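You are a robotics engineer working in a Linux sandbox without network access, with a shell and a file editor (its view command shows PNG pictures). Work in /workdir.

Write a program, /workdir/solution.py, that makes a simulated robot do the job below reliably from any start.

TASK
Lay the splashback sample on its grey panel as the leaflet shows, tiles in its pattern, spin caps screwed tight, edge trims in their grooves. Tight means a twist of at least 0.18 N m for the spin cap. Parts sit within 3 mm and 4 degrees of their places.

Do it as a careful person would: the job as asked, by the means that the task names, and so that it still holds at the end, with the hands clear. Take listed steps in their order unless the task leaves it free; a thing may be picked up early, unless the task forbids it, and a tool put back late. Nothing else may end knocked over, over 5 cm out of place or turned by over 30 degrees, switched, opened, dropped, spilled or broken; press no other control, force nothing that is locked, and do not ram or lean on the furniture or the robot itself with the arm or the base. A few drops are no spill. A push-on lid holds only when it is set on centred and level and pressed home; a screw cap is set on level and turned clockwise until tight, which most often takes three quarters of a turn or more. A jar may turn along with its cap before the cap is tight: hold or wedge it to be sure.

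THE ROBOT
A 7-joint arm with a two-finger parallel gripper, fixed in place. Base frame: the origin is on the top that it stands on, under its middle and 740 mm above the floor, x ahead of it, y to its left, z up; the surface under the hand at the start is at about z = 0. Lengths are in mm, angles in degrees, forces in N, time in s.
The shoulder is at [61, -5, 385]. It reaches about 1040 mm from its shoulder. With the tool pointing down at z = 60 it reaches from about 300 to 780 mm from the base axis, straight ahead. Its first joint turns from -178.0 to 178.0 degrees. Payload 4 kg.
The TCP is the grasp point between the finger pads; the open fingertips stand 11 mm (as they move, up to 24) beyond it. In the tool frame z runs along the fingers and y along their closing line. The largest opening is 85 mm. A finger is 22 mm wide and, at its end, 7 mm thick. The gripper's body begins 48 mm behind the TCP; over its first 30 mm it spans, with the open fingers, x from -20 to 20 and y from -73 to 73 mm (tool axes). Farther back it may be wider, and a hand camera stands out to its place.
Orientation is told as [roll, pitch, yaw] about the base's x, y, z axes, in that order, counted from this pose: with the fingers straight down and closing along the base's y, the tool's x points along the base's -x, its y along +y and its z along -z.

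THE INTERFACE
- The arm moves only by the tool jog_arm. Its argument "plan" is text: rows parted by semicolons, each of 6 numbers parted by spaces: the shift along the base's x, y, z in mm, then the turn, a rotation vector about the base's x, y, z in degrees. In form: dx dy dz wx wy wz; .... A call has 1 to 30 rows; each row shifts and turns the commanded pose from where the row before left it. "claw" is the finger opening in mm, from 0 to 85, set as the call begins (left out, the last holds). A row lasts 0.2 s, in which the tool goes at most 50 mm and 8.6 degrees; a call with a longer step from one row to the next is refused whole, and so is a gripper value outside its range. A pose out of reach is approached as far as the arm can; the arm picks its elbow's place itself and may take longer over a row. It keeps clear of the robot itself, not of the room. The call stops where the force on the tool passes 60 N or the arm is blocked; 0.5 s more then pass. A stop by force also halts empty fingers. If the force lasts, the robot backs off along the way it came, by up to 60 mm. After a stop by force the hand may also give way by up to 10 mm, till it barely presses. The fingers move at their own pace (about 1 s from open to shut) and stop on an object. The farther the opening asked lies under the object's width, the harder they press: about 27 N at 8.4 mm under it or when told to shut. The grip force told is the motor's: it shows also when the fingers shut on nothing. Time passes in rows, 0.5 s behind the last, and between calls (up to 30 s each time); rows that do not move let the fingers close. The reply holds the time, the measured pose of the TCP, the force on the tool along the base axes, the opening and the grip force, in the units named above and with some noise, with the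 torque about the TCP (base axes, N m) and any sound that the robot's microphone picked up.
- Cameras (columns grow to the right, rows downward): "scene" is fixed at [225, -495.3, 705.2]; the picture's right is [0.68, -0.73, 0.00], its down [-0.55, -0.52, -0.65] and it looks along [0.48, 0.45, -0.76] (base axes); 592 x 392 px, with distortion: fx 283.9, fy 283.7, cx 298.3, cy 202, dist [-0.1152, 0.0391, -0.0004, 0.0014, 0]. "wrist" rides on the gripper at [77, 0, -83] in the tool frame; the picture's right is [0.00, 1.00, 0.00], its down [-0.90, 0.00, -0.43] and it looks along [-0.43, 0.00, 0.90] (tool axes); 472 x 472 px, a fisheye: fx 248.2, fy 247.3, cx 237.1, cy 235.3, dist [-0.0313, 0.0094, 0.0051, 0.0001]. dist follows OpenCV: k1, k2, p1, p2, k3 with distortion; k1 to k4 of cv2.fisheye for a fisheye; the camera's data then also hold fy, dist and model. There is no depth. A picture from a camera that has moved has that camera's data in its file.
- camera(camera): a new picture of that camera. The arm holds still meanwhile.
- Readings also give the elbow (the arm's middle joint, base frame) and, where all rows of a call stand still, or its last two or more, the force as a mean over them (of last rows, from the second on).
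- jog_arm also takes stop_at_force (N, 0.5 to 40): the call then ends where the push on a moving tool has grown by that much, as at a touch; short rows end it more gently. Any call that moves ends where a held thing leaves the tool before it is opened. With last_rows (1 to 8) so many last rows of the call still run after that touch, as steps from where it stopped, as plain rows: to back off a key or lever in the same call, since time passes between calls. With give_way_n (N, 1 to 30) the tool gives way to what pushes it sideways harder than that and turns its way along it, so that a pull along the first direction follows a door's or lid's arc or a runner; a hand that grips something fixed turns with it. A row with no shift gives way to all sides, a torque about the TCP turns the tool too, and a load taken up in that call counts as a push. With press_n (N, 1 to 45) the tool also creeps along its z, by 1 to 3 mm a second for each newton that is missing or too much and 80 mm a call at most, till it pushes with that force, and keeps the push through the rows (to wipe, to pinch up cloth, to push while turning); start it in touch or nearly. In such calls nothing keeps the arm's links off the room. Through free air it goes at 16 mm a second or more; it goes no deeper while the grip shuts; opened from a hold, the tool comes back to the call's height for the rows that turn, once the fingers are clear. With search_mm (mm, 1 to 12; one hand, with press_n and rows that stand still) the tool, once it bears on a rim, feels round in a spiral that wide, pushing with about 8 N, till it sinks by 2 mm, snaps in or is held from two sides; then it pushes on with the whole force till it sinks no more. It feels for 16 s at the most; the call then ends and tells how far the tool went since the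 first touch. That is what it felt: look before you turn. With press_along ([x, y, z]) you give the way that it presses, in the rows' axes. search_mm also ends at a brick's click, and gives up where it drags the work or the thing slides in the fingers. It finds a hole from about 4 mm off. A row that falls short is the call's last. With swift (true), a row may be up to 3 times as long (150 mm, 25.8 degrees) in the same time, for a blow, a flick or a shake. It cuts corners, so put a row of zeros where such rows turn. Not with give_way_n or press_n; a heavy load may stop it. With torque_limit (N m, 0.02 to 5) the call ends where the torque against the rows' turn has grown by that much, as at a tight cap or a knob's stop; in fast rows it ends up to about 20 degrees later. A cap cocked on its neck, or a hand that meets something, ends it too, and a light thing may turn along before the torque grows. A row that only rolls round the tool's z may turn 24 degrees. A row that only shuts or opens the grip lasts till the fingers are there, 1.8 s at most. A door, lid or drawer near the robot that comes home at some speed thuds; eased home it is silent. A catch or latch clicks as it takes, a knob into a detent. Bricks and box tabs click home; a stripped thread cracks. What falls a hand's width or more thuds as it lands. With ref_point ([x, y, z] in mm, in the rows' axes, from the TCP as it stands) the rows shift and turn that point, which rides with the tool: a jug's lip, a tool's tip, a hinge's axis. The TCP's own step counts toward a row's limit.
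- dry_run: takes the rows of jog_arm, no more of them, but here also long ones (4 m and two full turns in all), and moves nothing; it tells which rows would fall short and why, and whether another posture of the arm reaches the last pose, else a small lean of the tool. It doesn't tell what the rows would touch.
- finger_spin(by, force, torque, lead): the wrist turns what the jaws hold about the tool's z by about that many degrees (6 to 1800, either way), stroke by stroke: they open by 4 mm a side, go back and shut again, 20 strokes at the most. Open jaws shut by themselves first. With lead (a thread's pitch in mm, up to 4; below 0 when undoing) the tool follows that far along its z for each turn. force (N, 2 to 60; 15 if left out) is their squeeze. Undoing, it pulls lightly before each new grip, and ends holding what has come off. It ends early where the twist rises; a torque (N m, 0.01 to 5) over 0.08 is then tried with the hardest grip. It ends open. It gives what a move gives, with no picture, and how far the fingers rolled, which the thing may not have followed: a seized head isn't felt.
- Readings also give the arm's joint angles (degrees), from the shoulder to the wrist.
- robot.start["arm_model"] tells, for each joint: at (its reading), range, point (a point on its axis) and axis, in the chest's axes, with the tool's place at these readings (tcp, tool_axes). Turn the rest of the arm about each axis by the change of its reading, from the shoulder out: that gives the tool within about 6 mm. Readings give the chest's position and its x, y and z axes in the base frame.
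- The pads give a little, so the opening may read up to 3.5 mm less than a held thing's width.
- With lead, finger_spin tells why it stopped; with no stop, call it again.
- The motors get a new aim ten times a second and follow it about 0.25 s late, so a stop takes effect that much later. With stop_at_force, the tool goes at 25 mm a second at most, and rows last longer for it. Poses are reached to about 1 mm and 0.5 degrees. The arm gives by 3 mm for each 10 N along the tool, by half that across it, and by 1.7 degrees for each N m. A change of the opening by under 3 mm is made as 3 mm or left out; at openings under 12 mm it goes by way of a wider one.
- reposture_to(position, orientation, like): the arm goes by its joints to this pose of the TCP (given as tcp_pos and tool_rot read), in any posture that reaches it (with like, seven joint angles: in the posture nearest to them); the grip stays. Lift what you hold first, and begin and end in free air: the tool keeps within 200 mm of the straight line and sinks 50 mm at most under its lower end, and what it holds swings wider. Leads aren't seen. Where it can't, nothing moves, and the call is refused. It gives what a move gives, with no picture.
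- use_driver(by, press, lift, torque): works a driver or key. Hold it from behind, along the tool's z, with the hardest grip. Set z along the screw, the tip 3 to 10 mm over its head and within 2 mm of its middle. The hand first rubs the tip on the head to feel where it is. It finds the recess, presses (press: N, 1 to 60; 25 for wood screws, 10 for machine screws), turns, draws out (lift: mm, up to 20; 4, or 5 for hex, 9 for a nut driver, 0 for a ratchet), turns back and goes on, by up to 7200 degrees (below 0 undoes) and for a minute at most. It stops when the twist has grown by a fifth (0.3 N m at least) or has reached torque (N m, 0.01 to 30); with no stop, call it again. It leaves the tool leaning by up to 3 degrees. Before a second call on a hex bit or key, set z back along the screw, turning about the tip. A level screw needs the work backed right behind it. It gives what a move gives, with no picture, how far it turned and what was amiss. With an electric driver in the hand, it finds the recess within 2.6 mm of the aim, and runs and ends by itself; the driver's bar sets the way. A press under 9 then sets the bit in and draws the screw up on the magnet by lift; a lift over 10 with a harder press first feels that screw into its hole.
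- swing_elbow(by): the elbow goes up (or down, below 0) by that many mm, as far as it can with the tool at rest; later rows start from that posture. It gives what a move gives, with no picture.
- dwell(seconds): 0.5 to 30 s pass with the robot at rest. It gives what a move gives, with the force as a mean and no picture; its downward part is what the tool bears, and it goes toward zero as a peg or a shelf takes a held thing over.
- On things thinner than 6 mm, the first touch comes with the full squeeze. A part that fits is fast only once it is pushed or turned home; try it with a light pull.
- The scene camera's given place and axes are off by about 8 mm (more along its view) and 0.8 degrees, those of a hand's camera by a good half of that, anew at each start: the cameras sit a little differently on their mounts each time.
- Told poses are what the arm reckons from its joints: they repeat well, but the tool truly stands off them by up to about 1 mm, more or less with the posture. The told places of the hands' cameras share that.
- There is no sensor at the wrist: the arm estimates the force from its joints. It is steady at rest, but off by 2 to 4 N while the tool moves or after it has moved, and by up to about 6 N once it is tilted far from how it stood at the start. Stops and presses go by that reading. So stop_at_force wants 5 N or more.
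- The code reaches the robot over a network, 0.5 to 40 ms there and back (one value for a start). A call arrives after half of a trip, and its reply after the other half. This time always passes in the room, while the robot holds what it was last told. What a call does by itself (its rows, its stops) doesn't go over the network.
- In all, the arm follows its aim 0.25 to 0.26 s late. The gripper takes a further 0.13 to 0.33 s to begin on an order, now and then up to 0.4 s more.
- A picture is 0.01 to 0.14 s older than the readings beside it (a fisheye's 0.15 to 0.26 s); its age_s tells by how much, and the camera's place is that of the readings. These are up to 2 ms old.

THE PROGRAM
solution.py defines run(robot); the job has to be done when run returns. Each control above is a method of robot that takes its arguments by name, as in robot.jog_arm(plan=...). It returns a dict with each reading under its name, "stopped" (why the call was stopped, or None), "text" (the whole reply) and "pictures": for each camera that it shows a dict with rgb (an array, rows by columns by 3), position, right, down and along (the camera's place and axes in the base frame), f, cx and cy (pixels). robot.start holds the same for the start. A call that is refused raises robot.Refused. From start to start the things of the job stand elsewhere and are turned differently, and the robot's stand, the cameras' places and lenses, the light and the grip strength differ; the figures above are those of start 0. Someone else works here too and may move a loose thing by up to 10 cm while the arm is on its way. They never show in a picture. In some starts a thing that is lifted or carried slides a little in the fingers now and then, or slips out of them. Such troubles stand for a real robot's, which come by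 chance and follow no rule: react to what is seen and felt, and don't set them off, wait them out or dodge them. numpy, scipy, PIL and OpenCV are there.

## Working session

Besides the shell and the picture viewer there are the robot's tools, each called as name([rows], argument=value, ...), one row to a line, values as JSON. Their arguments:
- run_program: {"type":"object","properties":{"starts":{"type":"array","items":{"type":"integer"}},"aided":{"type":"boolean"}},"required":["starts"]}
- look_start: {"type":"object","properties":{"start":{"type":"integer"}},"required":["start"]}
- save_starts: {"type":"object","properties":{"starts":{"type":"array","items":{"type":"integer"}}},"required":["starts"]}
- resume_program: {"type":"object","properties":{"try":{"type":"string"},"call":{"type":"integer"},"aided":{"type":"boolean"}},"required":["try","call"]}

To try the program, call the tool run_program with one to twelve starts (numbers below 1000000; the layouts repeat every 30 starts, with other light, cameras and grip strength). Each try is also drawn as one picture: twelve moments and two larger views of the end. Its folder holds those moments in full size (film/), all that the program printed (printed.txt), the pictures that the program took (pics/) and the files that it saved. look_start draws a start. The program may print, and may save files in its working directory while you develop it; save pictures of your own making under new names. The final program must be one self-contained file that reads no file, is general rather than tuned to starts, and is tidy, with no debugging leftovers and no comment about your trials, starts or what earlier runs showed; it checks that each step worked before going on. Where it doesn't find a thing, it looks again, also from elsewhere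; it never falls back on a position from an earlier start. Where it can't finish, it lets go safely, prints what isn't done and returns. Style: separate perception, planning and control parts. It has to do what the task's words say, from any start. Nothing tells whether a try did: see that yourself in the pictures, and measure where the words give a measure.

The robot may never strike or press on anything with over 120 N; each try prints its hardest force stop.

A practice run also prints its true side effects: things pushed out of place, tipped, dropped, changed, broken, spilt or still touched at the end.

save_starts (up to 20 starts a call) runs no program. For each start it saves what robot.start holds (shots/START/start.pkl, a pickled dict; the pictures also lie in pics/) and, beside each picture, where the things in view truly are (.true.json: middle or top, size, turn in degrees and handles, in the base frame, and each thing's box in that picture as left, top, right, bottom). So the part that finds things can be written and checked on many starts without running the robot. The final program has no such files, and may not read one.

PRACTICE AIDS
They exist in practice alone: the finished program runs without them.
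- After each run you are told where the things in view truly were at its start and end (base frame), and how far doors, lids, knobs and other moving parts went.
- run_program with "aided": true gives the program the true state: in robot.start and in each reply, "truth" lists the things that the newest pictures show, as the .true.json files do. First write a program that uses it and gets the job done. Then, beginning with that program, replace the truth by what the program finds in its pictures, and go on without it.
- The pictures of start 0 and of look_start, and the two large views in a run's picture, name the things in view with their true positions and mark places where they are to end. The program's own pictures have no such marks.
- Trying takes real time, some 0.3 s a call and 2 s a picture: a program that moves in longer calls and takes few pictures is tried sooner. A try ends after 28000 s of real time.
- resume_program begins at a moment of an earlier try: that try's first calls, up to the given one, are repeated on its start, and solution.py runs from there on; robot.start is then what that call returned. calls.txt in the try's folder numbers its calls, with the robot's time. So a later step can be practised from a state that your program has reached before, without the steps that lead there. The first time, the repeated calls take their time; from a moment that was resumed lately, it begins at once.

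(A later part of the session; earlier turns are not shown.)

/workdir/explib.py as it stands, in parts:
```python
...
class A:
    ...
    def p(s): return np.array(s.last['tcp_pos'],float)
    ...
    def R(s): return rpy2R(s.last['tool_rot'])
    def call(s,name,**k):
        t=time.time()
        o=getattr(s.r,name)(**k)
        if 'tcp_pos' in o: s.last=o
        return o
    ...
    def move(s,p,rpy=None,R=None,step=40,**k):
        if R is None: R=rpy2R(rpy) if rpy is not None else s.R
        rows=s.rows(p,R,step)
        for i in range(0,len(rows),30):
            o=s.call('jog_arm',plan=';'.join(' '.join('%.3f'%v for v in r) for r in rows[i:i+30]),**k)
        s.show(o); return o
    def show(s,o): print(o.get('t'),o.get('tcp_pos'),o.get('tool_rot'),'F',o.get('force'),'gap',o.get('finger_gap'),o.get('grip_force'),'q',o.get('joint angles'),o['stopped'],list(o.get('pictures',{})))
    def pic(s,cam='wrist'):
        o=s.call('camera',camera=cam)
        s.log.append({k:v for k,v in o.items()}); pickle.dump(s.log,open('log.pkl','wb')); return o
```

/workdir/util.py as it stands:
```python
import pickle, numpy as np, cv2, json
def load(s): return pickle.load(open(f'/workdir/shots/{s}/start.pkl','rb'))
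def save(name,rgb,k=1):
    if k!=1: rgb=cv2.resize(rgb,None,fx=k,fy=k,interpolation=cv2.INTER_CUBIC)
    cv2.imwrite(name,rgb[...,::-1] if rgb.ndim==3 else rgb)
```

run_program(starts=[0], aided=true)

```text
start 0: the program ran to its end; ended at 33 s after 32 calls; force stops 0; side effects: none; picture: runs/004_start0/film.png
truly, at the start (base frame, mm): cement backer panel middle [261.0, 118.0, 12.0], turned -80.0 degrees; green splashback tile middle [73.0, 483.0, 5.0], turned 75.0 degrees; cream splashback tile middle [212.0, 445.0, 14.0], turned 0.0 degrees; blue splashback tile middle [212.0, 362.0, 14.0], turned 0.0 degrees; cream splashback tile middle [325.0, 445.0, 14.0], turned 0.0 degrees; blue splashback tile middle [325.0, 362.0, 14.0], turned 0.0 degrees; green splashback tile middle [325.0, 528.0, 14.0], turned 0.0 degrees; blue splashback tile middle [438.0, 362.0, 14.0], turned 0.0 degrees; green splashback tile middle [471.0, 527.0, 14.0], turned 14.0 degrees; cream splashback tile middle [438.0, 445.0, 14.0], turned 0.0 degrees; spacer post middle [209.0, -146.0, 31.0], turned -27.0 degrees; spacer post middle [423.0, -279.0, 31.0], turned -51.0 degrees; spacer post middle [313.0, -143.0, 31.0], turned -145.0 degrees; spacer post middle [509.0, -226.0, 27.0], turned 49.0 degrees; short edge trim middle [280.0, -287.0, 23.0], turned 0.0 degrees; short edge trim middle [423.0, -165.0, 22.0], turned 89.0 degrees
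truly, at the end (base frame, mm): cement backer panel middle [261.0, 118.0, 12.0], turned -80.0 degrees; green splashback tile middle [73.0, 483.0, 5.0], turned 75.0 degrees; cream splashback tile middle [212.0, 445.0, 14.0], turned 0.0 degrees; blue splashback tile middle [212.0, 362.0, 14.0], turned 0.0 degrees; cream splashback tile middle [325.0, 445.0, 14.0], turned 0.0 degrees; blue splashback tile middle [325.0, 362.0, 14.0], turned 0.0 degrees; green splashback tile middle [325.0, 528.0, 14.0], turned 0.0 degrees; blue splashback tile middle [438.0, 362.0, 14.0], turned 0.0 degrees; green splashback tile middle [471.0, 527.0, 14.0], turned 14.0 degrees; cream splashback tile middle [438.0, 445.0, 14.0], turned 0.0 degrees; spacer post middle [209.0, -146.0, 31.0], turned -27.0 degrees; spacer post middle [423.0, -279.0, 31.0], turned -51.0 degrees; spacer post middle [313.0, -143.0, 31.0], turned -145.0 degrees; spacer post middle [509.0, -226.0, 27.0], turned 49.0 degrees; short edge trim middle [280.0, -287.0, 23.0], turned 0.0 degrees; short edge trim middle [423.0, -165.0, 22.0], turned 89.0 degrees
truly, parts that move: small carcass door turns from 0 (shut) to 100 (open) degrees: 0 at the start, 0 to 0 on the way, 0 at the end
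] F [1.1, 0.3, 0.9] gap 85.1 0.1 q [-67.6, 84.5, -84.8, 114.7, 87.5, 83.5, 43.0] None []
32.7 [330.2, -300.0, 90.1] [0.3, 0.2, 0.4] F [1.9, 0.4, 0.0] gap 85.1 0.0 q [-91.2, 87.0, -87.4, 113.2, 87.9, 86.5, 158.5] None []
{'name': 'cement backer panel', 'centre': [261.0, 118.0, 12.0], 'size': [350.0, 210.0, 24.0], 'yaw': -80.0, 'tilt': 0, 'foot_top_z': [0.0, 24.0]}
{'name': 'green splashback tile', 'centre': [73.0, 483.0, 5.0], 'size': [100.0, 50.0, 10.0], 'yaw': 75.0, 'tilt': 0, 'foot_top_z': [0.0, 10.0]}
{'name': 'cream splashback tile', 'centre': [212.0, 445.0, 14.0], 'size': [100.0, 50.0, 10.0], 'yaw': 0.0, 'tilt': 0, 'foot_top_z': [9.0, 19.0]}
{'name': 'blue splashback tile', 'centre': [212.0, 362.0, 14.0], 'size': [100.0, 50.0, 10.0], 'yaw': 0.0, 'tilt': 0, 'foot_top_z': [9.0, 19.0]}
{'name': 'cream splashback tile', 'centre': [325.0, 445.0, 14.0], 'size': [100.0, 50.0, 10.0], 'yaw': 0.0, 'tilt': 0, 'foot_top_z': [9.0, 19.0]}
{'name': 'blue splashback tile', 'centre': [325.0, 362.0, 14.0], 'size': [100.0, 50.0, 10.0], 'yaw': 0.0, 'tilt': 0, 'foot_top_z': [9.0, 19.0]}
{'name': 'green splashback tile', 'centre': [325.0, 528.0, 14.0], 'size': [100.0, 50.0, 10.0], 'yaw': 0.0, 'tilt': 0, 'foot_top_z': [9.0, 19.0]}
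{'name': 'blue splashback tile', 'centre': [438.0, 362.0, 14.0], 'size': [100.0, 50.0, 10.0], 'yaw': 0.0, 'tilt': 0, 'foot_top_z': [9.0, 19.0]}
{'name': 'green splashback tile', 'centre': [471.0, 527.0, 14.0], 'size': [100.0, 50.0, 10.0], 'yaw': 14.0, 'tilt': 0, 'foot_top_z': [9.0, 19.0]}
{'name': 'cream splashback tile', 'centre': [438.0, 445.0, 14.0], 'size': [100.0, 50.0, 10.0], 'yaw': 0.0, 'tilt': 0, 'foot_top_z': [9.0, 19.0]}
{'name': 'spacer post', 'centre': [209.0, -146.0, 31.0], 'size': [26.0, 26.0, 43.0], 'yaw': -27.0, 'tilt': 0, 'foot_top_z': [9.0, 52.0]}
{'name': 'spacer post', 'centre': [423.0, -279.0, 31.0], 'size': [26.0, 26.0, 43.0], 'yaw': -51.0, 'tilt': 0, 'foot_top_z': [9.0, 52.0]}
{'name': 'spacer post', 'centre': [313.0, -143.0, 31.0], 'size': [26.0, 26.0, 43.0], 'yaw': -145.0, 'tilt': 0, 'foot_top_z': [9.0, 52.0]}
{'name': 'spacer post', 'centre': [509.0, -226.0, 27.0], 'size': [26.0, 26.0, 43.0], 'yaw': 49.0, 'tilt': 29, 'foot_top_z': [-1.0, 55.0]}
{'name': 'short edge trim', 'centre': [280.0, -287.0, 23.0], 'size': [156.0, 12.0, 25.0], 'yaw': 0.0, 'tilt': 0, 'foot_top_z': [10.0, 35.0]}
{'name': 'short edge trim', 'centre': [423.0, -165.0, 22.0], 'size': [156.0, 12.0, 25.0], 'yaw': 89.0, 'tilt': 1, 'foot_top_z': [9.0, 35.0]}
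```

```bash
cd /workdir/runs/004_start0; ls . pics film; head -c 7000 printed.txt | cut -c1-400; head -5 calls.txt
```

```text
.:
calls.txt
film
film.png
log.pkl
pics
printed.txt
solution.py

film:
00_0s.png
01_7s.png
02_7s.png
03_14s.png
04_17s.png
05_23s.png
06_23s.png
07_30s.png
08_30s.png
09_33s.png
10_33s.png
11_33s.png

pics:
000_scene.json
000_scene.png
000_wrist.json
000_wrist.png
002_wrist.json
002_wrist.png
004_wrist.json
004_wrist.png
006_wrist.json
006_wrist.png
009_wrist.json
009_wrist.png
011_wrist.json
011_wrist.png
014_wrist.json
014_wrist.png
016_wrist.json
016_wrist.png
018_wrist.json
018_wrist.png
019_scene.json
019_scene.png
022_wrist.json
022_wrist.png
025_wrist.json
025_wrist.png
027_wrist.json
027_wrist.png
029_wrist.json
029_wrist.png
032_wrist.json
032_wrist.png
033_scene.json
033_scene.png
035_wrist.json
035_wrist.png
036_scene.json
036_scene.png
dict_keys(['stopped', 'text', 't', 'tcp_pos', 'tool_rot', 'force', 'torque', 'finger_gap', 'grip_force', 'joint angles', 'elbow', 'chest position', 'chest axes', 'truth', 'pictures', 'arm_model'])
['Refused', '__class__', '__copy__', '__deepcopy__', '__delattr__', '__dict__', '__dir__', '__doc__', '__eq__', '__firstlineno__', '__format__', '__ge__', '__getattr__', '__getattribute__', '__getstate__', '__gt__', '__hash__', '__init__', '__init_subclass__', '__le__', '__lt__', '__module__', '__ne__', '__new__', '__reduce__', '__reduce_ex__', '__repr__', '__setattr__', '__sizeof__', '__static_at
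1.1 [399.4, 149.6, 330.0] [0.1, -0.1, 0.1] F [1.3, 0.4, 0.4] gap 85.1 0.0 q [-1.7, 16.1, -31.8, 105.3, 9.5, 61.1, 146.5] None []
t: 1.1
tcp_pos: [399.4, 149.6, 330.0]
tool_rot: [0.1, -0.1, 0.1]
force: [1.3, 0.4, 0.4]
torque: [0.12, 0.13, 0.06]
finger_gap: 85.1
grip_force: 0.0
joint angles: [-1.7, 16.1, -31.8, 105.3, 9.5, 61.1, 146.5]
elbow: [173.0, -9.9, 790.0]
joints allow a turn about the tool's z of: [340.0, -90.0]
chest position: [-0.2, 0.0, 384.9]
chest axes: [[1.0, 0.0, 0.0], [0.0, 1.0, 0.0], [0.0, 0.0, 1.0]]
dict_keys(['stopped', 'text', 't', 'tcp_pos', 'tool_rot', 'force', 'torque', 'finger_gap', 'grip_force', 'joint angles', 'elbow', "joints allow a turn about the tool's z of", 'chest position', 'chest axes', 'truth', 'pictures'])
taken
dict_keys(['stopped', 'text', 'taken', 'truth', 'pictures'])
2.4 [350.7, 130.5, 220.0] [0.0, 0.0, 0.1] F [1.7, -0.2, 1.2] gap 85.1 0.0 q [1.2, 21.4, -28.8, 124.7, 16.7, 37.5, 138.4] None []
4.1 [400.2, 180.2, 200.1] [0.4, -24.8, -0.5] F [-0.1, 1.2, 1.5] gap 85.1 0.0 q [63.3, 24.0, 29.8, 136.7, 55.5, 3.6, 86.9] None []
7.4 [409.8, 58.9, 189.7] [0.2, -24.9, 0.0] F [0.5, 2.0, 1.6] gap 85.1 0.1 q [-1.2, 23.2, -20.1, 144.5, 127.0, 17.8, 39.0] None []
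11.7 [412.5, 61.4, 140.7] [-0.5, -24.6, 0.4] F [0.4, 1.9, 1.9] gap 85.1 0.0 q [-30.9, 77.0, -86.2, 144.9, 107.9, 87.9, 64.3] None []
13.7 [400.7, 178.7, 110.2] [-0.1, -25.0, -0.3] F [0.4, 0.9, 1.9] gap 85.1 0.0 q [-5.8, 81.4, -80.4, 137.4, 109.7, 94.2, 47.3] None []
15.8 [330.4, 129.4, 150.2] [0.0, 24.9, 0.0] F [1.9, 0.5, -0.1] gap 85.1 0.0 q [-24.2, 87.2, -93.5, 109.8, 61.3, 93.9, 92.9] None []
17.2 [299.2, 120.4, 68.9] [0.1, -0.2, -0.2] F [1.7, 1.2, 0.9] gap 85.1 0.0 q [-20.0, 88.0, -82.9, 139.1, 94.2, 83.8, 60.6] None []
18.5 [300.3, 119.4, 200.1] [-0.1, 0.0, 0.4] F [1.1, 0.4, 0.9] gap 85.1 0.0 q [-23.6, 71.4, -102.9, 133.8, 67.7, 86.2, 68.8] None []
21.4 [349.9, -178.5, 201.2] [-0.1, -0.1, 0.1] F [0.5, -0.2, 0.8] gap 85.1 0.2 q [-77.2, 80.0, -105.3, 121.6, 73.5, 97.5, 133.3] None []
23.5 [329.4, -144.0, 79.7] [0.0, 0.3, -0.1] F [0.2, -0.1, 1.1] gap 85.1 0.1 q [-74.5, 92.8, -90.4, 131.8, 91.5, 92.3, 122.6] None []
25.6 [331.3, -144.3, 79.6] [0.5, -16.3, -0.1] F [-0.1, 0.5, 0.3] gap 85.1 0.0 q [-84.6, 93.1, -86.3, 144.7, 108.8, 82.0, 118.8] None []
26.9 [423.0, -164.4, 90.1] [-0.1, 0.2, 0.0] F [1.3, 0.6, 1.2] gap 85.1 0.1 q [-67.7, 86.5, -86.9, 114.5, 88.0, 85.9, 133.3] None []
29.8 [422.4, -165.8, 89.7] [-0.1, -0.5, -90.3] F [1.1, 0.3, 0.9] gap 85.1 0.1 q [-67.6, 84.5, -84.8, 114.7, 87.5, 83.5, 43.0] None []
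32.7 [330.2, -300.0, 90.1] [0.3, 0.2, 0.4] F [1.9, 0.4, 0.0] gap 85.1 0.0 q [-91.2, 87.0, -87.4, 113.2, 87.9, 86.5, 158.5] None []
{'name': 'cement backer panel', 'centre': [261.0, 118.0, 12.0], 'size': [350.0, 210.0, 24.0], 'yaw': -80.0, 'tilt': 0, 'foot_top_z': [0.0, 24.0]}
{'name': 'green splashback tile', 'centre': [73.0, 483.0, 5.0], 'size': [100.0, 50.0, 10.0], 'yaw': 75.0, 'tilt': 0, 'foot_top_z': [0.0, 10.0]}
{'name': 'cream splashback tile', 'centre': [212.0, 445.0, 14.0], 'size': [100.0, 50.0, 10.0], 'yaw': 0.0, 'tilt': 0, 'foot_top_z': [9.0, 19.0]}
{'name': 'blue splashback tile', 'centre': [212.0, 362.0, 14.0], 'size': [100.0, 50.0, 10.0], 'yaw': 0.0, 'tilt': 0, 'foot_top_z': [9.0, 19.0]}
{'name': 'cream splashback tile', 'centre': [325.0, 445.0, 14.0], 'size': [100.0, 50.0, 10.0], 'yaw': 0.0, 'tilt': 0, 'foot_top_z': [9.0, 19.0]}
{'name': 'blue splashback tile', 'centre': [325.0, 362.0, 14.0], 'size': [100.0, 50.0, 10.0], 'yaw': 0.0, 'tilt': 0, 'foot_top_z': [9.0, 19.0]}
{'name': 'green splashback tile', 'centre': [325.0, 528.0, 14.0], 'size': [100.0, 50.0, 10.0], 'yaw': 0.0, 'tilt': 0, 'foot_top_z': [9.0, 19.0]}
{'name': 'blue splashback tile', 'centre': [438.0, 362.0, 14.0], 'size': [100.0, 50.0, 10.0], 'yaw': 0.0, 'tilt': 0, 'foot_top_z': [9.0, 19.0]}
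{'name': 'green splashback tile', 'centre': [471.0, 527.0, 14.0], 'size': [100.0, 50.0, 10.0], 'yaw': 14.0, 'tilt': 0, 'foot_top_z': [9.0, 19.0]}
{'name': 'cream splashback tile', 'centre': [438.0, 445.0, 14.0], 'size': [100.0, 50.0, 10.0], 'yaw': 0.0, 'tilt': 0, 'foot_top_z': [9.0, 19.0]}
{'name': 'spacer post', 'centre': [209.0, -146.0, 31.0], 'size': [26.0, 26.0, 43.0], 'yaw': -27.0, 'tilt': 0, 'foot_top_z': [9.0, 52.0]}
{'name': 'spacer post', 'centre': [423.0, -279.0, 31.0], 'size': [26.0, 26.0, 43.0], 'yaw': -51.0, 'tilt': 0, 'foot_top_z': [9.0, 52.0]}
{'name': 'spacer post', 'centre': [313.0, -143.0, 31.0], 'size': [26.0, 26.0, 43.0], 'yaw': -145.0, 'tilt': 0, 'foot_top_z': [9.0, 52.0]}
{'name': 'spacer post', 'centre': [509.0, -226.0, 27.0], 'size': [26.0, 26.0, 43.0], 'yaw': 49.0, 'tilt': 29, 'foot_top_z': [-1.0, 55.0]}
{'name': 'short edge trim', 'centre': [280.0, -287.0, 23.0], 'size': [156.0, 12.0, 25.0], 'yaw': 0.0, 'tilt': 0, 'foot_top_z': [10.0, 35.0]}
{'name': 'short edge trim', 'centre': [423.0, -165.0, 22.0], 'size': [156.0, 12.0, 25.0], 'yaw': 89.0, 'tilt': 1, 'foot_top_z': [9.0, 35.0]}
1 1.1 s jog_arm
2 1.1 s camera
3 2.4 s jog_arm
4 2.4 s camera
5 4.1 s jog_arm
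```

```bash
cd /workdir; cat >> util.py <<'E'
def rd(p): return cv2.imread(p)[...,::-1]
def mont(ims,cols,k=1):
    h=max(i.shape[0] for i in ims); w=max(i.shape[1] for i in ims)
    rows=(len(ims)+cols-1)//cols
    m=np.zeros((rows*h,cols*w,3),np.uint8)
    for n,i in enumerate(ims):
        if i.ndim==2: i=np.dstack([i]*3)
        m[n//cols*h:n//cols*h+i.shape[0],n%cols*w:n%cols*w+i.shape[1]]=i
    return m if k==1 else cv2.resize(m,None,fx=k,fy=k,interpolation=cv2.INTER_CUBIC)
def bright(im,g=0.7): return (255*(im/255.)**g).astype(np.uint8)
E
python3 -c "
from util import *
ims=[bright(rd(f'runs/004_start0/pics/{n:03d}_wrist.png')[::-1,::-1])[130:] for n in [6,9,11,14]]
save('v/a.png',mont(ims,2,1.8))
ims=[bright(rd(f'runs/004_start0/pics/{n:03d}_wrist.png')[::-1,::-1])[130:] for n in [18,25,29,35]]
save('v/b.png',mont(ims,2,1.8))
"
```

```text
(no output)
```

View /workdir/v/a.png

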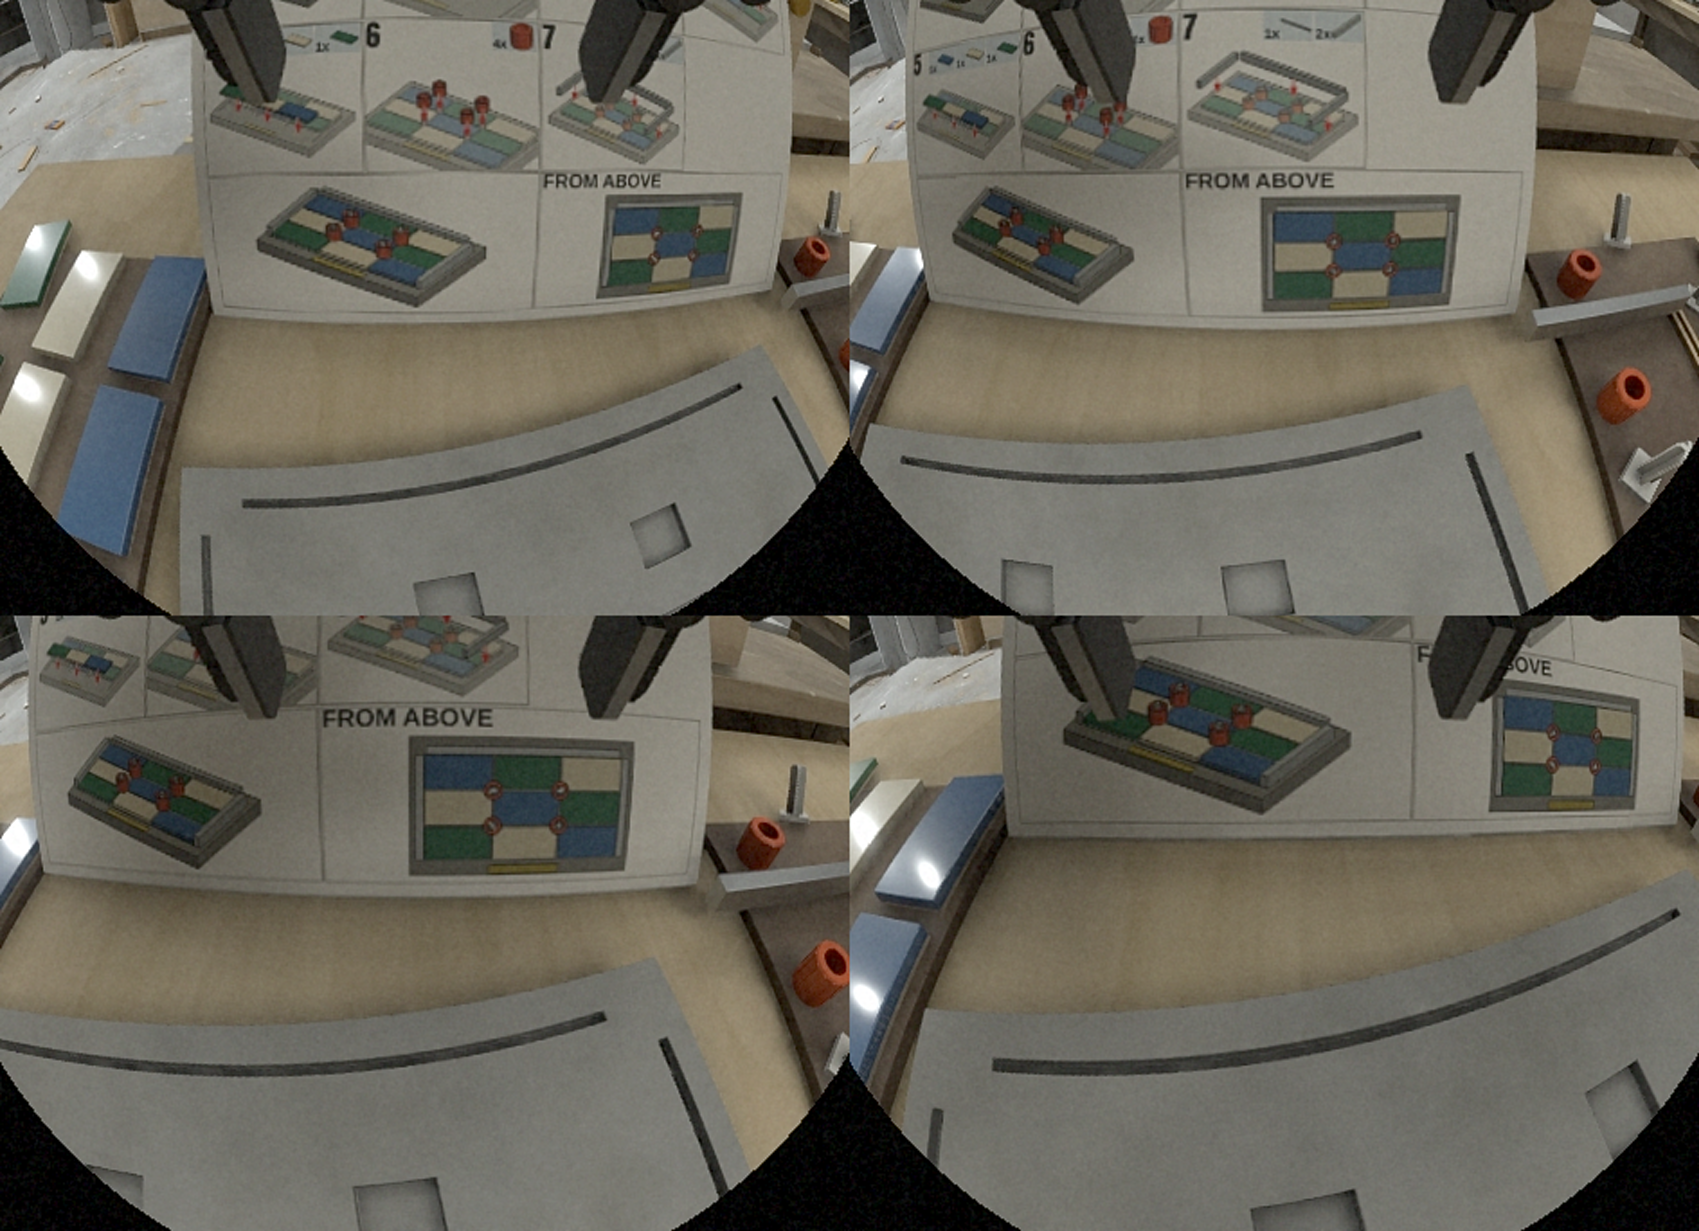

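View /workdir/v/b.png

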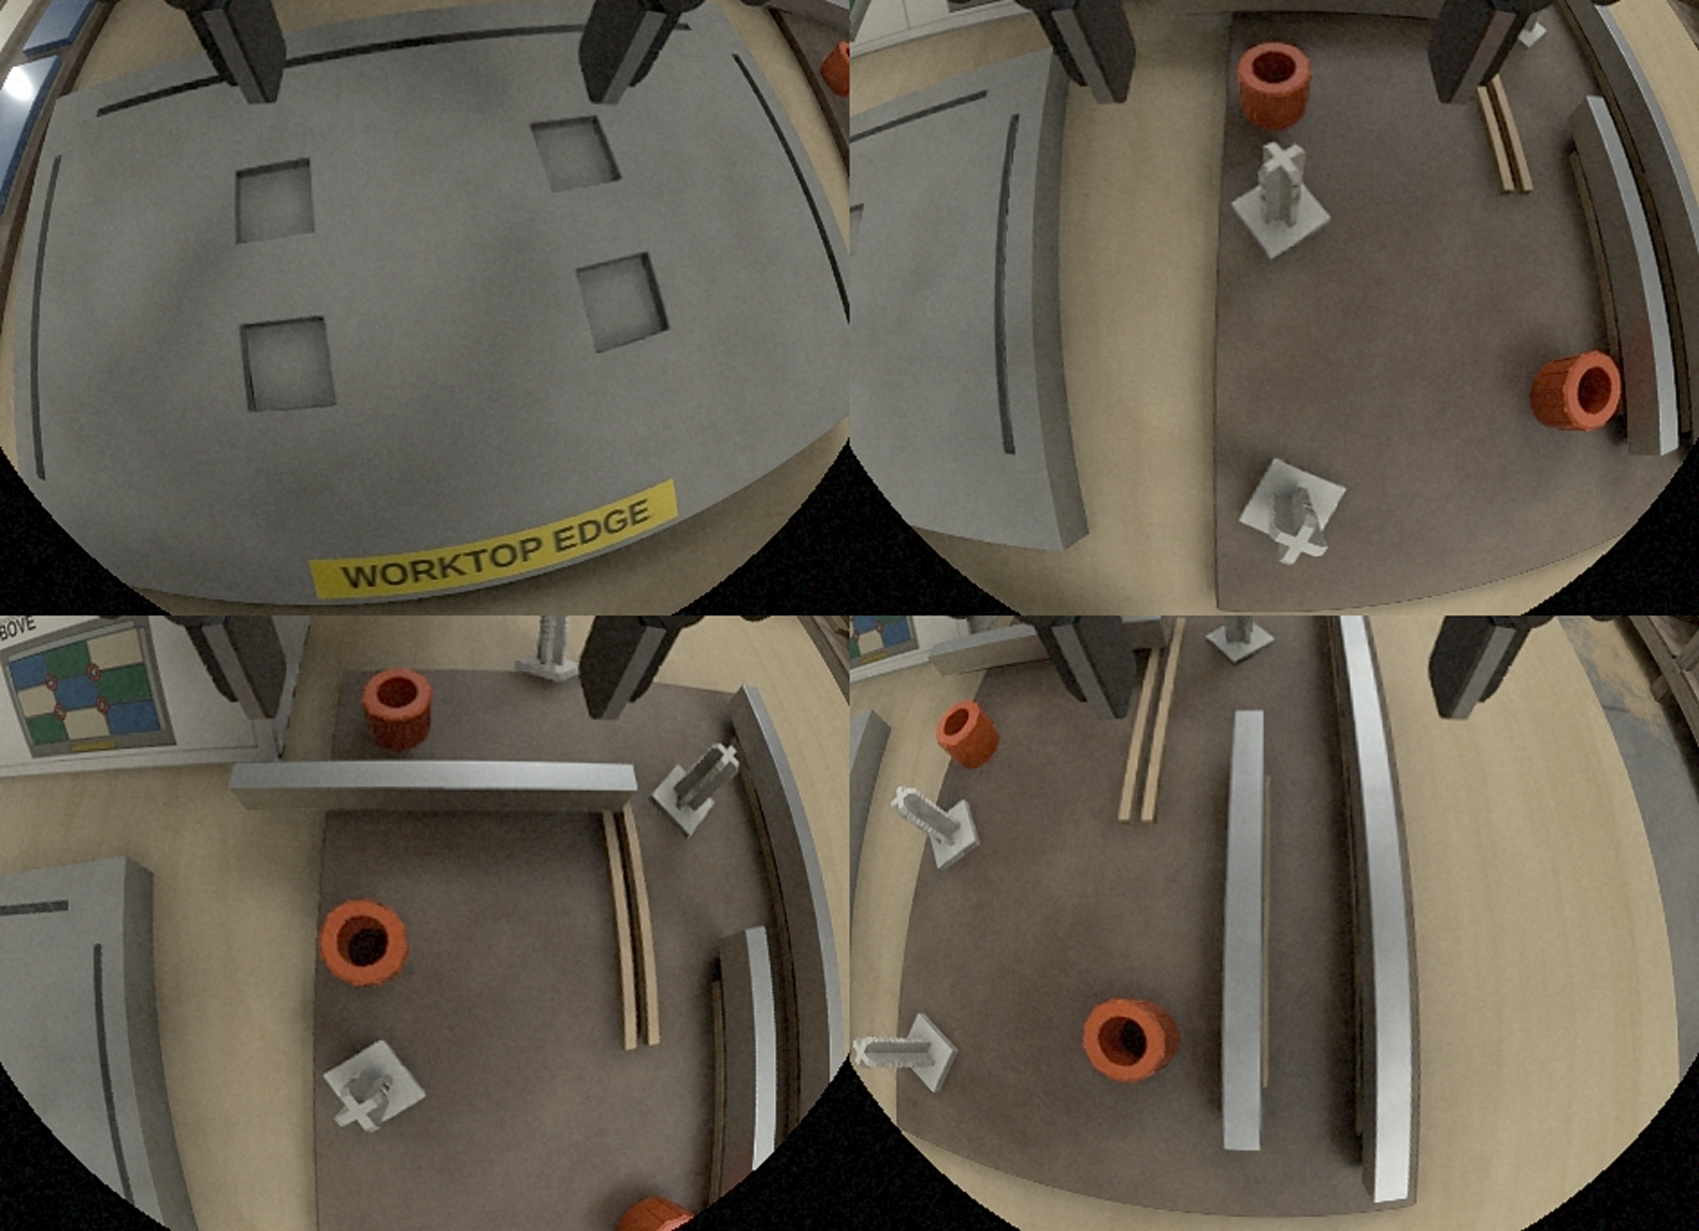

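View /workdir/runs/004_start0/film.png

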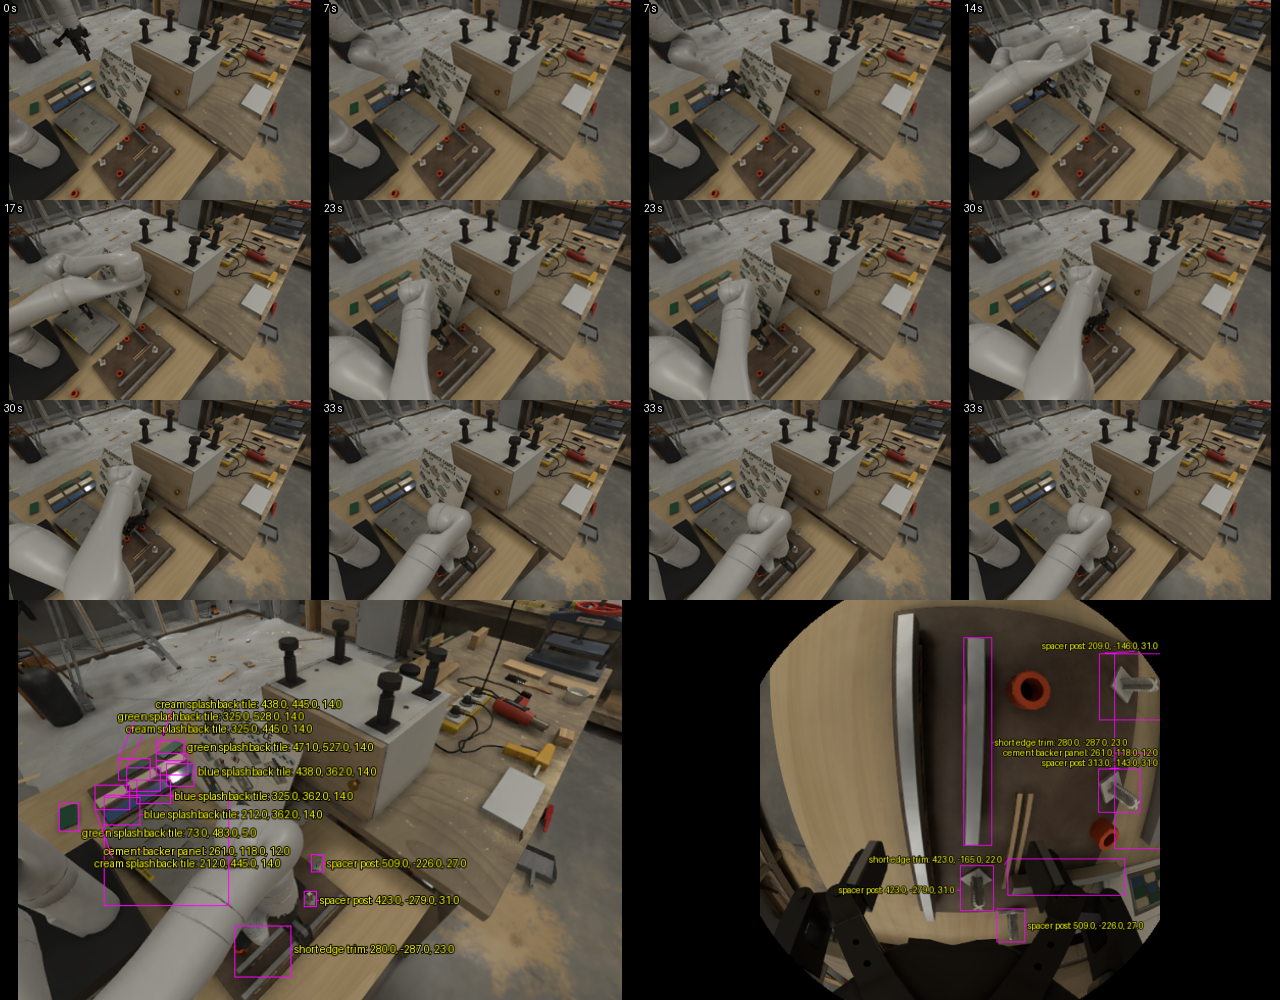

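```bash
cd /workdir; cat >> util.py <<'E'
class Cam:
    def __init__(s,d):
        s.p=np.array(d['position'],float); R=np.array([d['right'],d['down'],d['along']],float).T
        u,_,v=np.linalg.svd(R); s.R=u@v
        s.f=np.array([d['f'],d['fy']]); s.c=np.array([d['cx'],d['cy']]); s.k=np.array(d['dist'],float); s.fish=d['model']=='fisheye'
        s.rgb=d.get('rgb'); s.K=np.array([[s.f[0],0,s.c[0]],[0,s.f[1],s.c[1]],[0,0,1]])
    def proj(s,P):
        Q=(np.asarray(P,float)-s.p)@s.R
        if s.fish:
            r=np.hypot(Q[...,0],Q[...,1])+1e-12; t=np.arctan2(r,Q[...,2]); t2=t*t;k=s.k
            td=t*(1+t2*(k[0]+t2*(k[1]+t2*(k[2]+t2*k[3]))))
            return Q[...,:2]*(td/r)[...,None]*s.f+s.c
        x=Q[...,0]/Q[...,2];y=Q[...,1]/Q[...,2];r2=x*x+y*y;k1,k2,p1,p2,k3=s.k
        g=1+r2*(k1+r2*(k2+r2*k3))
        return np.stack([x*g+2*p1*x*y+p2*(r2+2*x*x),y*g+p1*(r2+2*y*y)+2*p2*x*y],-1)*s.f+s.c
    def ray(s,uv):
        uv=np.asarray(uv,float)
        if s.fish:
            m=(uv-s.c)/s.f; td=np.linalg.norm(m,axis=-1)+1e-12; t=td.copy();k=s.k
            for _ in range(10):
                t2=t*t; t=td/(1+t2*(k[0]+t2*(k[1]+t2*(k[2]+t2*k[3]))))
            Q=np.concatenate([m*(np.sin(t)/td)[...,None],np.cos(t)[...,None]],-1)
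        else:
            m=cv2.undistortPoints(uv.reshape(-1,1,2),s.K,s.k).reshape(uv.shape)
            Q=np.concatenate([m,np.ones(m.shape[:-1]+(1,))],-1); Q/=np.linalg.norm(Q,axis=-1,keepdims=True)
        return Q@s.R.T
    def onz(s,uv,z):
        d=s.ray(uv); return s.p+d*((z-s.p[2])/d[...,2])[...,None]
    def warp(s,o,u,v,w,h,res):
        a,b=np.meshgrid(np.arange(w)*res,np.arange(h)*res)
        P=np.array(o,float)+a[...,None]*np.array(u,float)+b[...,None]*np.array(v,float)
        m=s.proj(P).astype(np.float32)
        return cv2.remap(np.ascontiguousarray(s.rgb),m[...,0],m[...,1],cv2.INTER_CUBIC)
def cam(path):
    d=json.load(open(path+'.json')); d['rgb']=rd(path+'.png'); return Cam(d)
def tri(obs):
    A=np.zeros((3,3));b=np.zeros(3)
    for c,uv in obs:
        d=c.ray(uv);M=np.eye(3)-np.outer(d,d);A+=M;b+=M@c.p
    P=np.linalg.solve(A,b); return P,[np.round(c.proj(P)-uv,1) for c,uv in obs]
def grid(im,x0,y0,res,step,sx=1,sy=1):
    im=im.copy();h,w=im.shape[:2]
    for i in range(w):
        v=x0+sx*i*res
        if abs(v/step-round(v/step))<res/step/2-1e-9 or abs(v%step)<1e-9: cv2.line(im,(i,0),(i,8),(255,255,0));cv2.putText(im,'%d'%round(v),(i+2,20),0,0.35,(255,255,0)); im[::8,i]=(255,255,0)
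    for j in range(h):
        v=y0+sy*j*res
        if abs(v/step-round(v/step))<res/step/2-1e-9 or abs(v%step)<1e-9: cv2.putText(im,'%d'%round(v),(2,j-2),0,0.35,(255,255,0)); im[j,::8]=(255,255,0)
    return im
E
python3 -c "
from util import *
# leaflet corners from two wrist views (coordinates read off the flipped, cropped montage)
def px(x,y,ox=0,oy=0): return np.array([471-((x-ox)/1.8),471-((y-oy)/1.8+130)])
c6,c9,c11,c14=[cam(f'runs/004_start0/pics/{n:03d}_wrist') for n in (6,9,11,14)]
print('BL',tri([(c6,px(213,315)),(c9,px(930,302,849.6)),(c11,px(44,872,0,615.6)),(c14,px(1008,836,849.6,615.6))]))
print('BR',tri([(c6,px(782,296)),(c9,px(1528,312,849.6)),(c11,px(698,884,0,615.6)),(c14,px(1678,825,849.6,615.6))]))
print('pic TL',tri([(c6,px(607,194)),(c9,px(1261,197,849.6)),(c11,px(409,737,0,615.6)),(c14,px(1494,680,849.6,615.6))]))
print('pic BL',tri([(c6,px(597,297)),(c9,px(1262,311,849.6)),(c11,px(410,874,0,615.6)),(c14,px(1490,810,849.6,615.6))]))
print('pic TR',tri([(c6,px(744,193)),(c9,px(1461,195,849.6)),(c11,px(634,741,0,615.6)),(c14,px(1639,694,849.6,615.6))]))
print('pic BR',tri([(c6,px(727,285)),(c9,px(1449,304,849.6)),(c11,px(625,873,0,615.6)),(c14,px(1634,810,849.6,615.6))]))
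c0=cam('shots/0/pics/000_wrist'); s0=cam('shots/0/pics/000_scene')
print('TR',tri([(c0,471-np.array([1172,330])/2.6),(s0,np.array([725,382])/2.6)]))
print('BR',tri([(c0,471-np.array([1035,735])/2.6),(s0,np.array([641,633])/2.6)]))
"

```

```text
BL (array([452.2817    , 324.80721621,   1.27482013]), [array([-0.6, -0.8]), array([0.8, 1.1]), array([-0.4,  0.5]), array([ 0.1, -1.1])])
BR (array([ 446.59004691, -107.79114011,    7.31369104]), [array([2.3, 2.9]), array([ 3. , -1.3]), array([-4. , -1.1]), array([-2.1, -1. ])])
pic TL (array([489.76084959,  65.24620566,  75.49688882]), [array([-0.6, -1.2]), array([0.9, 0.4]), array([-1.3,  0.9]), array([1. , 0.3])])
pic BL (array([455.83551821,  65.24059317,  16.5406376 ]), [array([-0.7, -0.6]), array([0.8, 0.5]), array([-0.6,  0.7]), array([ 0.6, -0.5])])
pic TR (array([487.25336242, -47.94565054,  78.99283993]), [array([-0.3,  0.5]), array([1.6, 0.9]), array([-0.5,  0.9]), array([-0.7, -2.2])])
pic BR (array([455.84326091, -50.95518168,  14.36141923]), [array([-1.4,  0.4]), array([ 0.7, -0.4]), array([0.1, 0.9]), array([ 0.9, -0.9])])
TR (array([590.91540149, -87.78980676, 272.5310856 ]), [array([0. , 0.8]), array([-0.1,  0.4])])
BR (array([441.52618851, -92.4947206 ,  20.64303667]), [array([ 0. , -0.8]), array([ 0.4, -0.4])])
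```

```bash
cd /workdir; cat explib.py > solution.py; cat >> solution.py <<'E'
def run(robot):
    a=A(robot)
    a.move([520,30,270],[0,-45,0]); a.pic()
    a.move([530,-30,260],[0,-45,0]); a.pic()
    a.move([490,265,200],[0,-45,0]); a.pic()
    a.move([490,55,200],[0,-45,0]); a.pic()
    a.move([420,-100,330],[0,0,0])
    a.move([400,-330,330],[0,0,-45]); a.pic('scene')
    a.move([400,-330,330],[0,0,45]); a.pic('scene')
    a.move([400,-330,330],[0,0,135]); a.pic('scene')
    a.move([400,-330,330],[0,0,180]); 
    a.move([350,-300,90],[0,0,180]); a.pic()
    a.move([450,-345,60],[0,0,180]); a.pic()
    a.move([450,-345,200],[0,0,180]);
    a.move([423,-170,200],[0,0,90]);
    a.move([423,-230,85],[0,0,90]); a.pic()
    a.move([423,-230,200],[0,0,0]);
    a.move([423,-140,200],[0,0,-90]);
    a.move([423,-110,75],[0,0,-90]); a.pic()
    a.move([313,-130,75],[0,0,-90]); a.pic()
    a.move([400,-200,200],[0,0,-90]);
    for g in (85,60,40,20,0):
        o=a.call('jog_arm',plan='0 0 0 0 0 0',claw=g); a.show(o); a.pic()
    print(a.call('dry_run',plan='-200 200 -150 0 0 0')['text'])
    print(a.call('dry_run',plan='450 200 -150 0 0 0'))
    a.show(a.call('swing_elbow',by=300))
E
```

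```text
(no output)
```

run_program(starts=[0])

```text
start 0: the program ran to its end; ended at 38 s after 44 calls; force stops 0; side effects: none; picture: runs/005_start0/film.png
truly, at the start (base frame, mm): cement backer panel middle [261.0, 118.0, 12.0], turned -80.0 degrees; green splashback tile middle [73.0, 483.0, 5.0], turned 75.0 degrees; cream splashback tile middle [212.0, 445.0, 14.0], turned 0.0 degrees; blue splashback tile middle [212.0, 362.0, 14.0], turned 0.0 degrees; cream splashback tile middle [325.0, 445.0, 14.0], turned 0.0 degrees; blue splashback tile middle [325.0, 362.0, 14.0], turned 0.0 degrees; green splashback tile middle [325.0, 528.0, 14.0], turned 0.0 degrees; blue splashback tile middle [438.0, 362.0, 14.0], turned 0.0 degrees; green splashback tile middle [471.0, 527.0, 14.0], turned 14.0 degrees; cream splashback tile middle [438.0, 445.0, 14.0], turned 0.0 degrees; spacer post middle [209.0, -146.0, 31.0], turned -27.0 degrees; spacer post middle [423.0, -279.0, 31.0], turned -51.0 degrees; spacer post middle [313.0, -143.0, 31.0], turned -145.0 degrees; spacer post middle [509.0, -226.0, 27.0], turned 49.0 degrees; short edge trim middle [280.0, -287.0, 23.0], turned 0.0 degrees; short edge trim middle [423.0, -165.0, 22.0], turned 89.0 degrees
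truly, at the end (base frame, mm): cement backer panel middle [261.0, 118.0, 12.0], turned -80.0 degrees; green splashback tile middle [73.0, 483.0, 5.0], turned 75.0 degrees; cream splashback tile middle [212.0, 445.0, 14.0], turned 0.0 degrees; blue splashback tile middle [212.0, 362.0, 14.0], turned 0.0 degrees; cream splashback tile middle [325.0, 445.0, 14.0], turned 0.0 degrees; blue splashback tile middle [325.0, 362.0, 14.0], turned 0.0 degrees; green splashback tile middle [325.0, 528.0, 14.0], turned 0.0 degrees; blue splashback tile middle [438.0, 362.0, 14.0], turned 0.0 degrees; green splashback tile middle [471.0, 527.0, 14.0], turned 14.0 degrees; cream splashback tile middle [438.0, 445.0, 14.0], turned 0.0 degrees; spacer post middle [209.0, -146.0, 31.0], turned -27.0 degrees; spacer post middle [423.0, -279.0, 31.0], turned -51.0 degrees; spacer post middle [313.0, -143.0, 31.0], turned -145.0 degrees; spacer post middle [509.0, -226.0, 27.0], turned 49.0 degrees; short edge trim middle [280.0, -287.0, 23.0], turned 0.0 degrees; short edge trim middle [423.0, -165.0, 22.0], turned 89.0 degrees
325.0] [-0.5, -0.3, 12.3] F [-0.2, -0.3, 0.5] gap 85.1 0.0 q [-77.6, 76.9, -117.4, 88.1, 76.9, 116.9, 175.5] None []
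20.7 [399.9, -318.7, 321.2] [-0.8, -0.5, 13.2] F [0.8, 0.0, -0.1] gap 85.1 0.1 q [-77.4, 77.8, -118.1, 89.3, 77.5, 117.2, 175.4] None []
22.1 [422.8, -230.0, 200.1] [-0.1, 0.1, 0.1] F [0.5, -0.1, 1.5] gap 85.1 0.0 q [-74.0, 78.6, -98.8, 105.1, 76.7, 95.5, 147.5] None []
25.1 [422.9, -139.7, 199.9] [0.2, -0.3, -90.4] F [1.6, -0.2, 0.7] gap 85.1 0.0 q [-66.6, 66.5, -88.8, 113.0, 69.0, 80.1, 45.3] None []
26.5 [422.3, -110.0, 75.0] [-0.2, 0.2, -89.9] F [2.1, -0.8, 1.5] gap 85.1 0.1 q [-60.1, 78.6, -75.9, 118.2, 86.0, 72.3, 34.1] None []
27.8 [313.6, -130.3, 75.1] [0.1, 0.2, -90.0] F [2.0, 0.0, -0.1] gap 85.1 0.0 q [-72.8, 77.3, -75.1, 135.7, 91.6, 70.3, 28.5] None []
29.4 [400.3, -200.0, 200.9] [-0.1, -0.1, -89.9] F [0.4, 0.6, 0.6] gap 85.1 0.0 q [-75.7, 66.3, -88.2, 111.6, 68.4, 80.0, 56.5] None []
30.1 [400.3, -200.0, 200.6] [-0.1, -0.3, -89.9] F [1.5, 0.4, 0.0] gap 85.1 0.0 q [-75.5, 66.2, -88.1, 111.7, 68.6, 80.0, 56.3] None []
31.4 [400.3, -200.0, 200.6] [-0.1, -0.3, -89.9] F [1.6, 0.3, 0.0] gap 60.4 0.0 q [-75.5, 66.2, -88.1, 111.7, 68.6, 80.0, 56.3] None []
32.7 [400.3, -200.0, 200.6] [-0.1, -0.3, -89.9] F [1.5, 0.3, 0.1] gap 40.5 0.1 q [-75.5, 66.2, -88.1, 111.7, 68.6, 80.0, 56.3] None []
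33.9 [400.3, -200.0, 200.6] [-0.1, -0.3, -89.9] F [1.5, 0.3, 0.0] gap 20.3 0.1 q [-75.5, 66.2, -88.1, 111.7, 68.6, 80.0, 56.3] None []
35.2 [400.3, -200.0, 200.5] [-0.1, -0.3, -89.9] F [1.6, 0.3, 0.1] gap 0.0 20.4 q [-75.5, 66.2, -88.1, 111.7, 68.6, 80.0, 56.3] None []
would fall short: row 1 (row 1: joint 4 at its end (1 is at the shoulder); short by 125.0 mm and 0.0 degrees; no clear posture reaches the last pose from here; it does with the tool turned by [0.0, 30.0, 0.0] degrees about the base axes)
{'stopped': None, 'text': 'would fall short: row 1 (row 1: joint 4 at its end (1 is at the shoulder); short by 60.0 mm and 0.0 degrees; no clear posture reaches the last pose from here; it does with the tool turned by [0.0, -30.0, 0.0] degrees about the base axes)', 'would fall short': 'row 1 (row 1: joint 4 at its end (1 is at the shoulder); short by 60.0 mm and 0.0 degrees; no clear posture reaches the last pose from here; it does with the tool turned by [0.0, -30.0, 0.0] degrees about the base axes)', 'pictures': {}}
38.5 [400.5, -200.1, 200.2] [0.0, -0.3, -90.0] F [-0.4, 1.1, 0.1] gap 0.0 19.7 q [-39.6, 29.0, -12.6, 113.0, 10.1, 38.9, 110.7] None []
```

```bash
cd /workdir; head -16 runs/005_start0/printed.txt | cut -c1-200; ls runs/005_start0/pics | grep png | tr '\n' ' '; python3 -c "
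from util import *
import glob
fs=sorted(glob.glob('runs/005_start0/pics/*_wrist.png'))[1:5]
ims=[]
s=np.sin(np.radians(30));c=np.cos(np.radians(30))
for f,(y0,t0) in zip(fs,[(135,275),(30,275),(330,195),(135,195)]):
    C=cam(f[:-4]); o=np.array([449,y0,0])+t0*np.array([s,0,c])
    ims.append(bright(C.warp(o,[0,-1,0],[-s,0,-c],700,520,0.19),0.6))
save('v/a.png',mont(ims,2))
"
```

```text
4.2 [519.6, 29.1, 270.7] [0.1, -45.0, 0.1] F [-0.4, 3.1, 2.9] gap 85.1 0.0 q [-45.7, 51.3, -83.5, 139.5, 117.8, 64.2, 69.2] None []
5.1 [530.2, -29.6, 259.8] [0.0, -44.9, 0.2] F [-0.3, 4.3, 1.6] gap 85.1 0.1 q [-57.6, 54.3, -81.8, 138.4, 123.0, 56.8, 77.7] None []
7.2 [489.6, 265.6, 199.1] [-0.1, -44.9, -0.4] F [0.6, 3.5, 2.1] gap 85.1 0.0 q [8.5, 64.7, -69.9, 125.3, 113.2, 90.7, 44.0] None []
9.7 [492.4, 89.9, 200.2] [0.0, -44.8, 0.1] F [0.1, 3.3, 2.0] gap 85.1 0.0 q [-23.9, 77.7, -86.0, 145.0, 124.5, 101.3, 59.5] None []
11.7 [420.0, -99.5, 330.1] [-0.1, -0.3, 0.2] F [1.5, -0.1, 0.6] gap 85.1 0.1 q [-62.3, 63.1, -109.1, 104.4, 59.0, 99.7, 130.8] None []
13.5 [400.0, -330.0, 329.7] [0.0, 0.5, -45.2] F [1.7, 0.0, 1.0] gap 85.1 0.0 q [-82.6, 62.9, -98.0, 85.0, 62.9, 99.7, 128.3] None []
15.7 [400.4, -329.7, 329.5] [0.0, -0.1, 10.4] F [0.8, 0.4, 0.7] gap 85.1 0.1 q [-77.5, 76.7, -117.5, 85.8, 77.2, 117.6, 175.7] None []
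16.4 [400.5, -328.3, 329.6] [-0.1, 0.0, 10.3] F [1.1, -0.6, 0.9] gap 85.1 0.0 q [-77.4, 76.5, -117.3, 86.0, 77.0, 117.5, 175.3] None []
17.1 [399.8, -327.7, 329.4] [-0.5, -0.3, 10.8] F [0.8, -0.6, 0.9] gap 85.1 0.1 q [-77.7, 76.5, -117.5, 86.8, 77.1, 117.3, 175.3] None []
17.8 [399.7, -326.1, 328.2] [-0.5, -0.2, 10.8] F [0.6, 0.1, 2.4] gap 85.1 0.1 q [-77.6, 76.6, -117.5, 87.1, 77.0, 117.2, 175.0] None []
18.6 [399.8, -326.0, 327.2] [-0.5, -0.2, 11.3] F [1.1, -0.2, 1.9] gap 85.1 0.0 q [-77.7, 76.8, -117.5, 87.2, 77.1, 117.1, 175.5] None []
19.3 [399.9, -324.4, 327.1] [-0.5, -0.3, 11.8] F [0.4, -0.1, 2.2] gap 85.1 0.2 q [-77.6, 76.7, -117.5, 87.4, 77.0, 117.1, 175.7] None []
20.0 [399.6, -321.6, 325.0] [-0.5, -0.3, 12.3] F [-0.2, -0.3, 0.5] gap 85.1 0.0 q [-77.6, 76.9, -117.4, 88.1, 76.9, 116.9, 175.5] None []
20.7 [399.9, -318.7, 321.2] [-0.8, -0.5, 13.2] F [0.8, 0.0, -0.1] gap 85.1 0.1 q [-77.4, 77.8, -118.1, 89.3, 77.5, 117.2, 175.4] None []
22.1 [422.8, -230.0, 200.1] [-0.1, 0.1, 0.1] F [0.5, -0.1, 1.5] gap 85.1 0.0 q [-74.0, 78.6, -98.8, 105.1, 76.7, 95.5, 147.5] None []
25.1 [422.9, -139.7, 199.9] [0.2, -0.3, -90.4] F [1.6, -0.2, 0.7] gap 85.1 0.0 q [-66.6, 66.5, -88.8, 113.0, 69.0, 80.1, 45.3] None []
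000_scene.png 000_wrist.png 002_wrist.png 005_wrist.png 007_wrist.png 009_wrist.png 013_scene.png 015_scene.png 017_scene.png 020_wrist.png 022_wrist.png 026_wrist.png 031_wrist.png 034_wrist.png 037_wrist.png 039_wrist.png 041_wrist.png 044_wrist.png 046_wrist.png 
```

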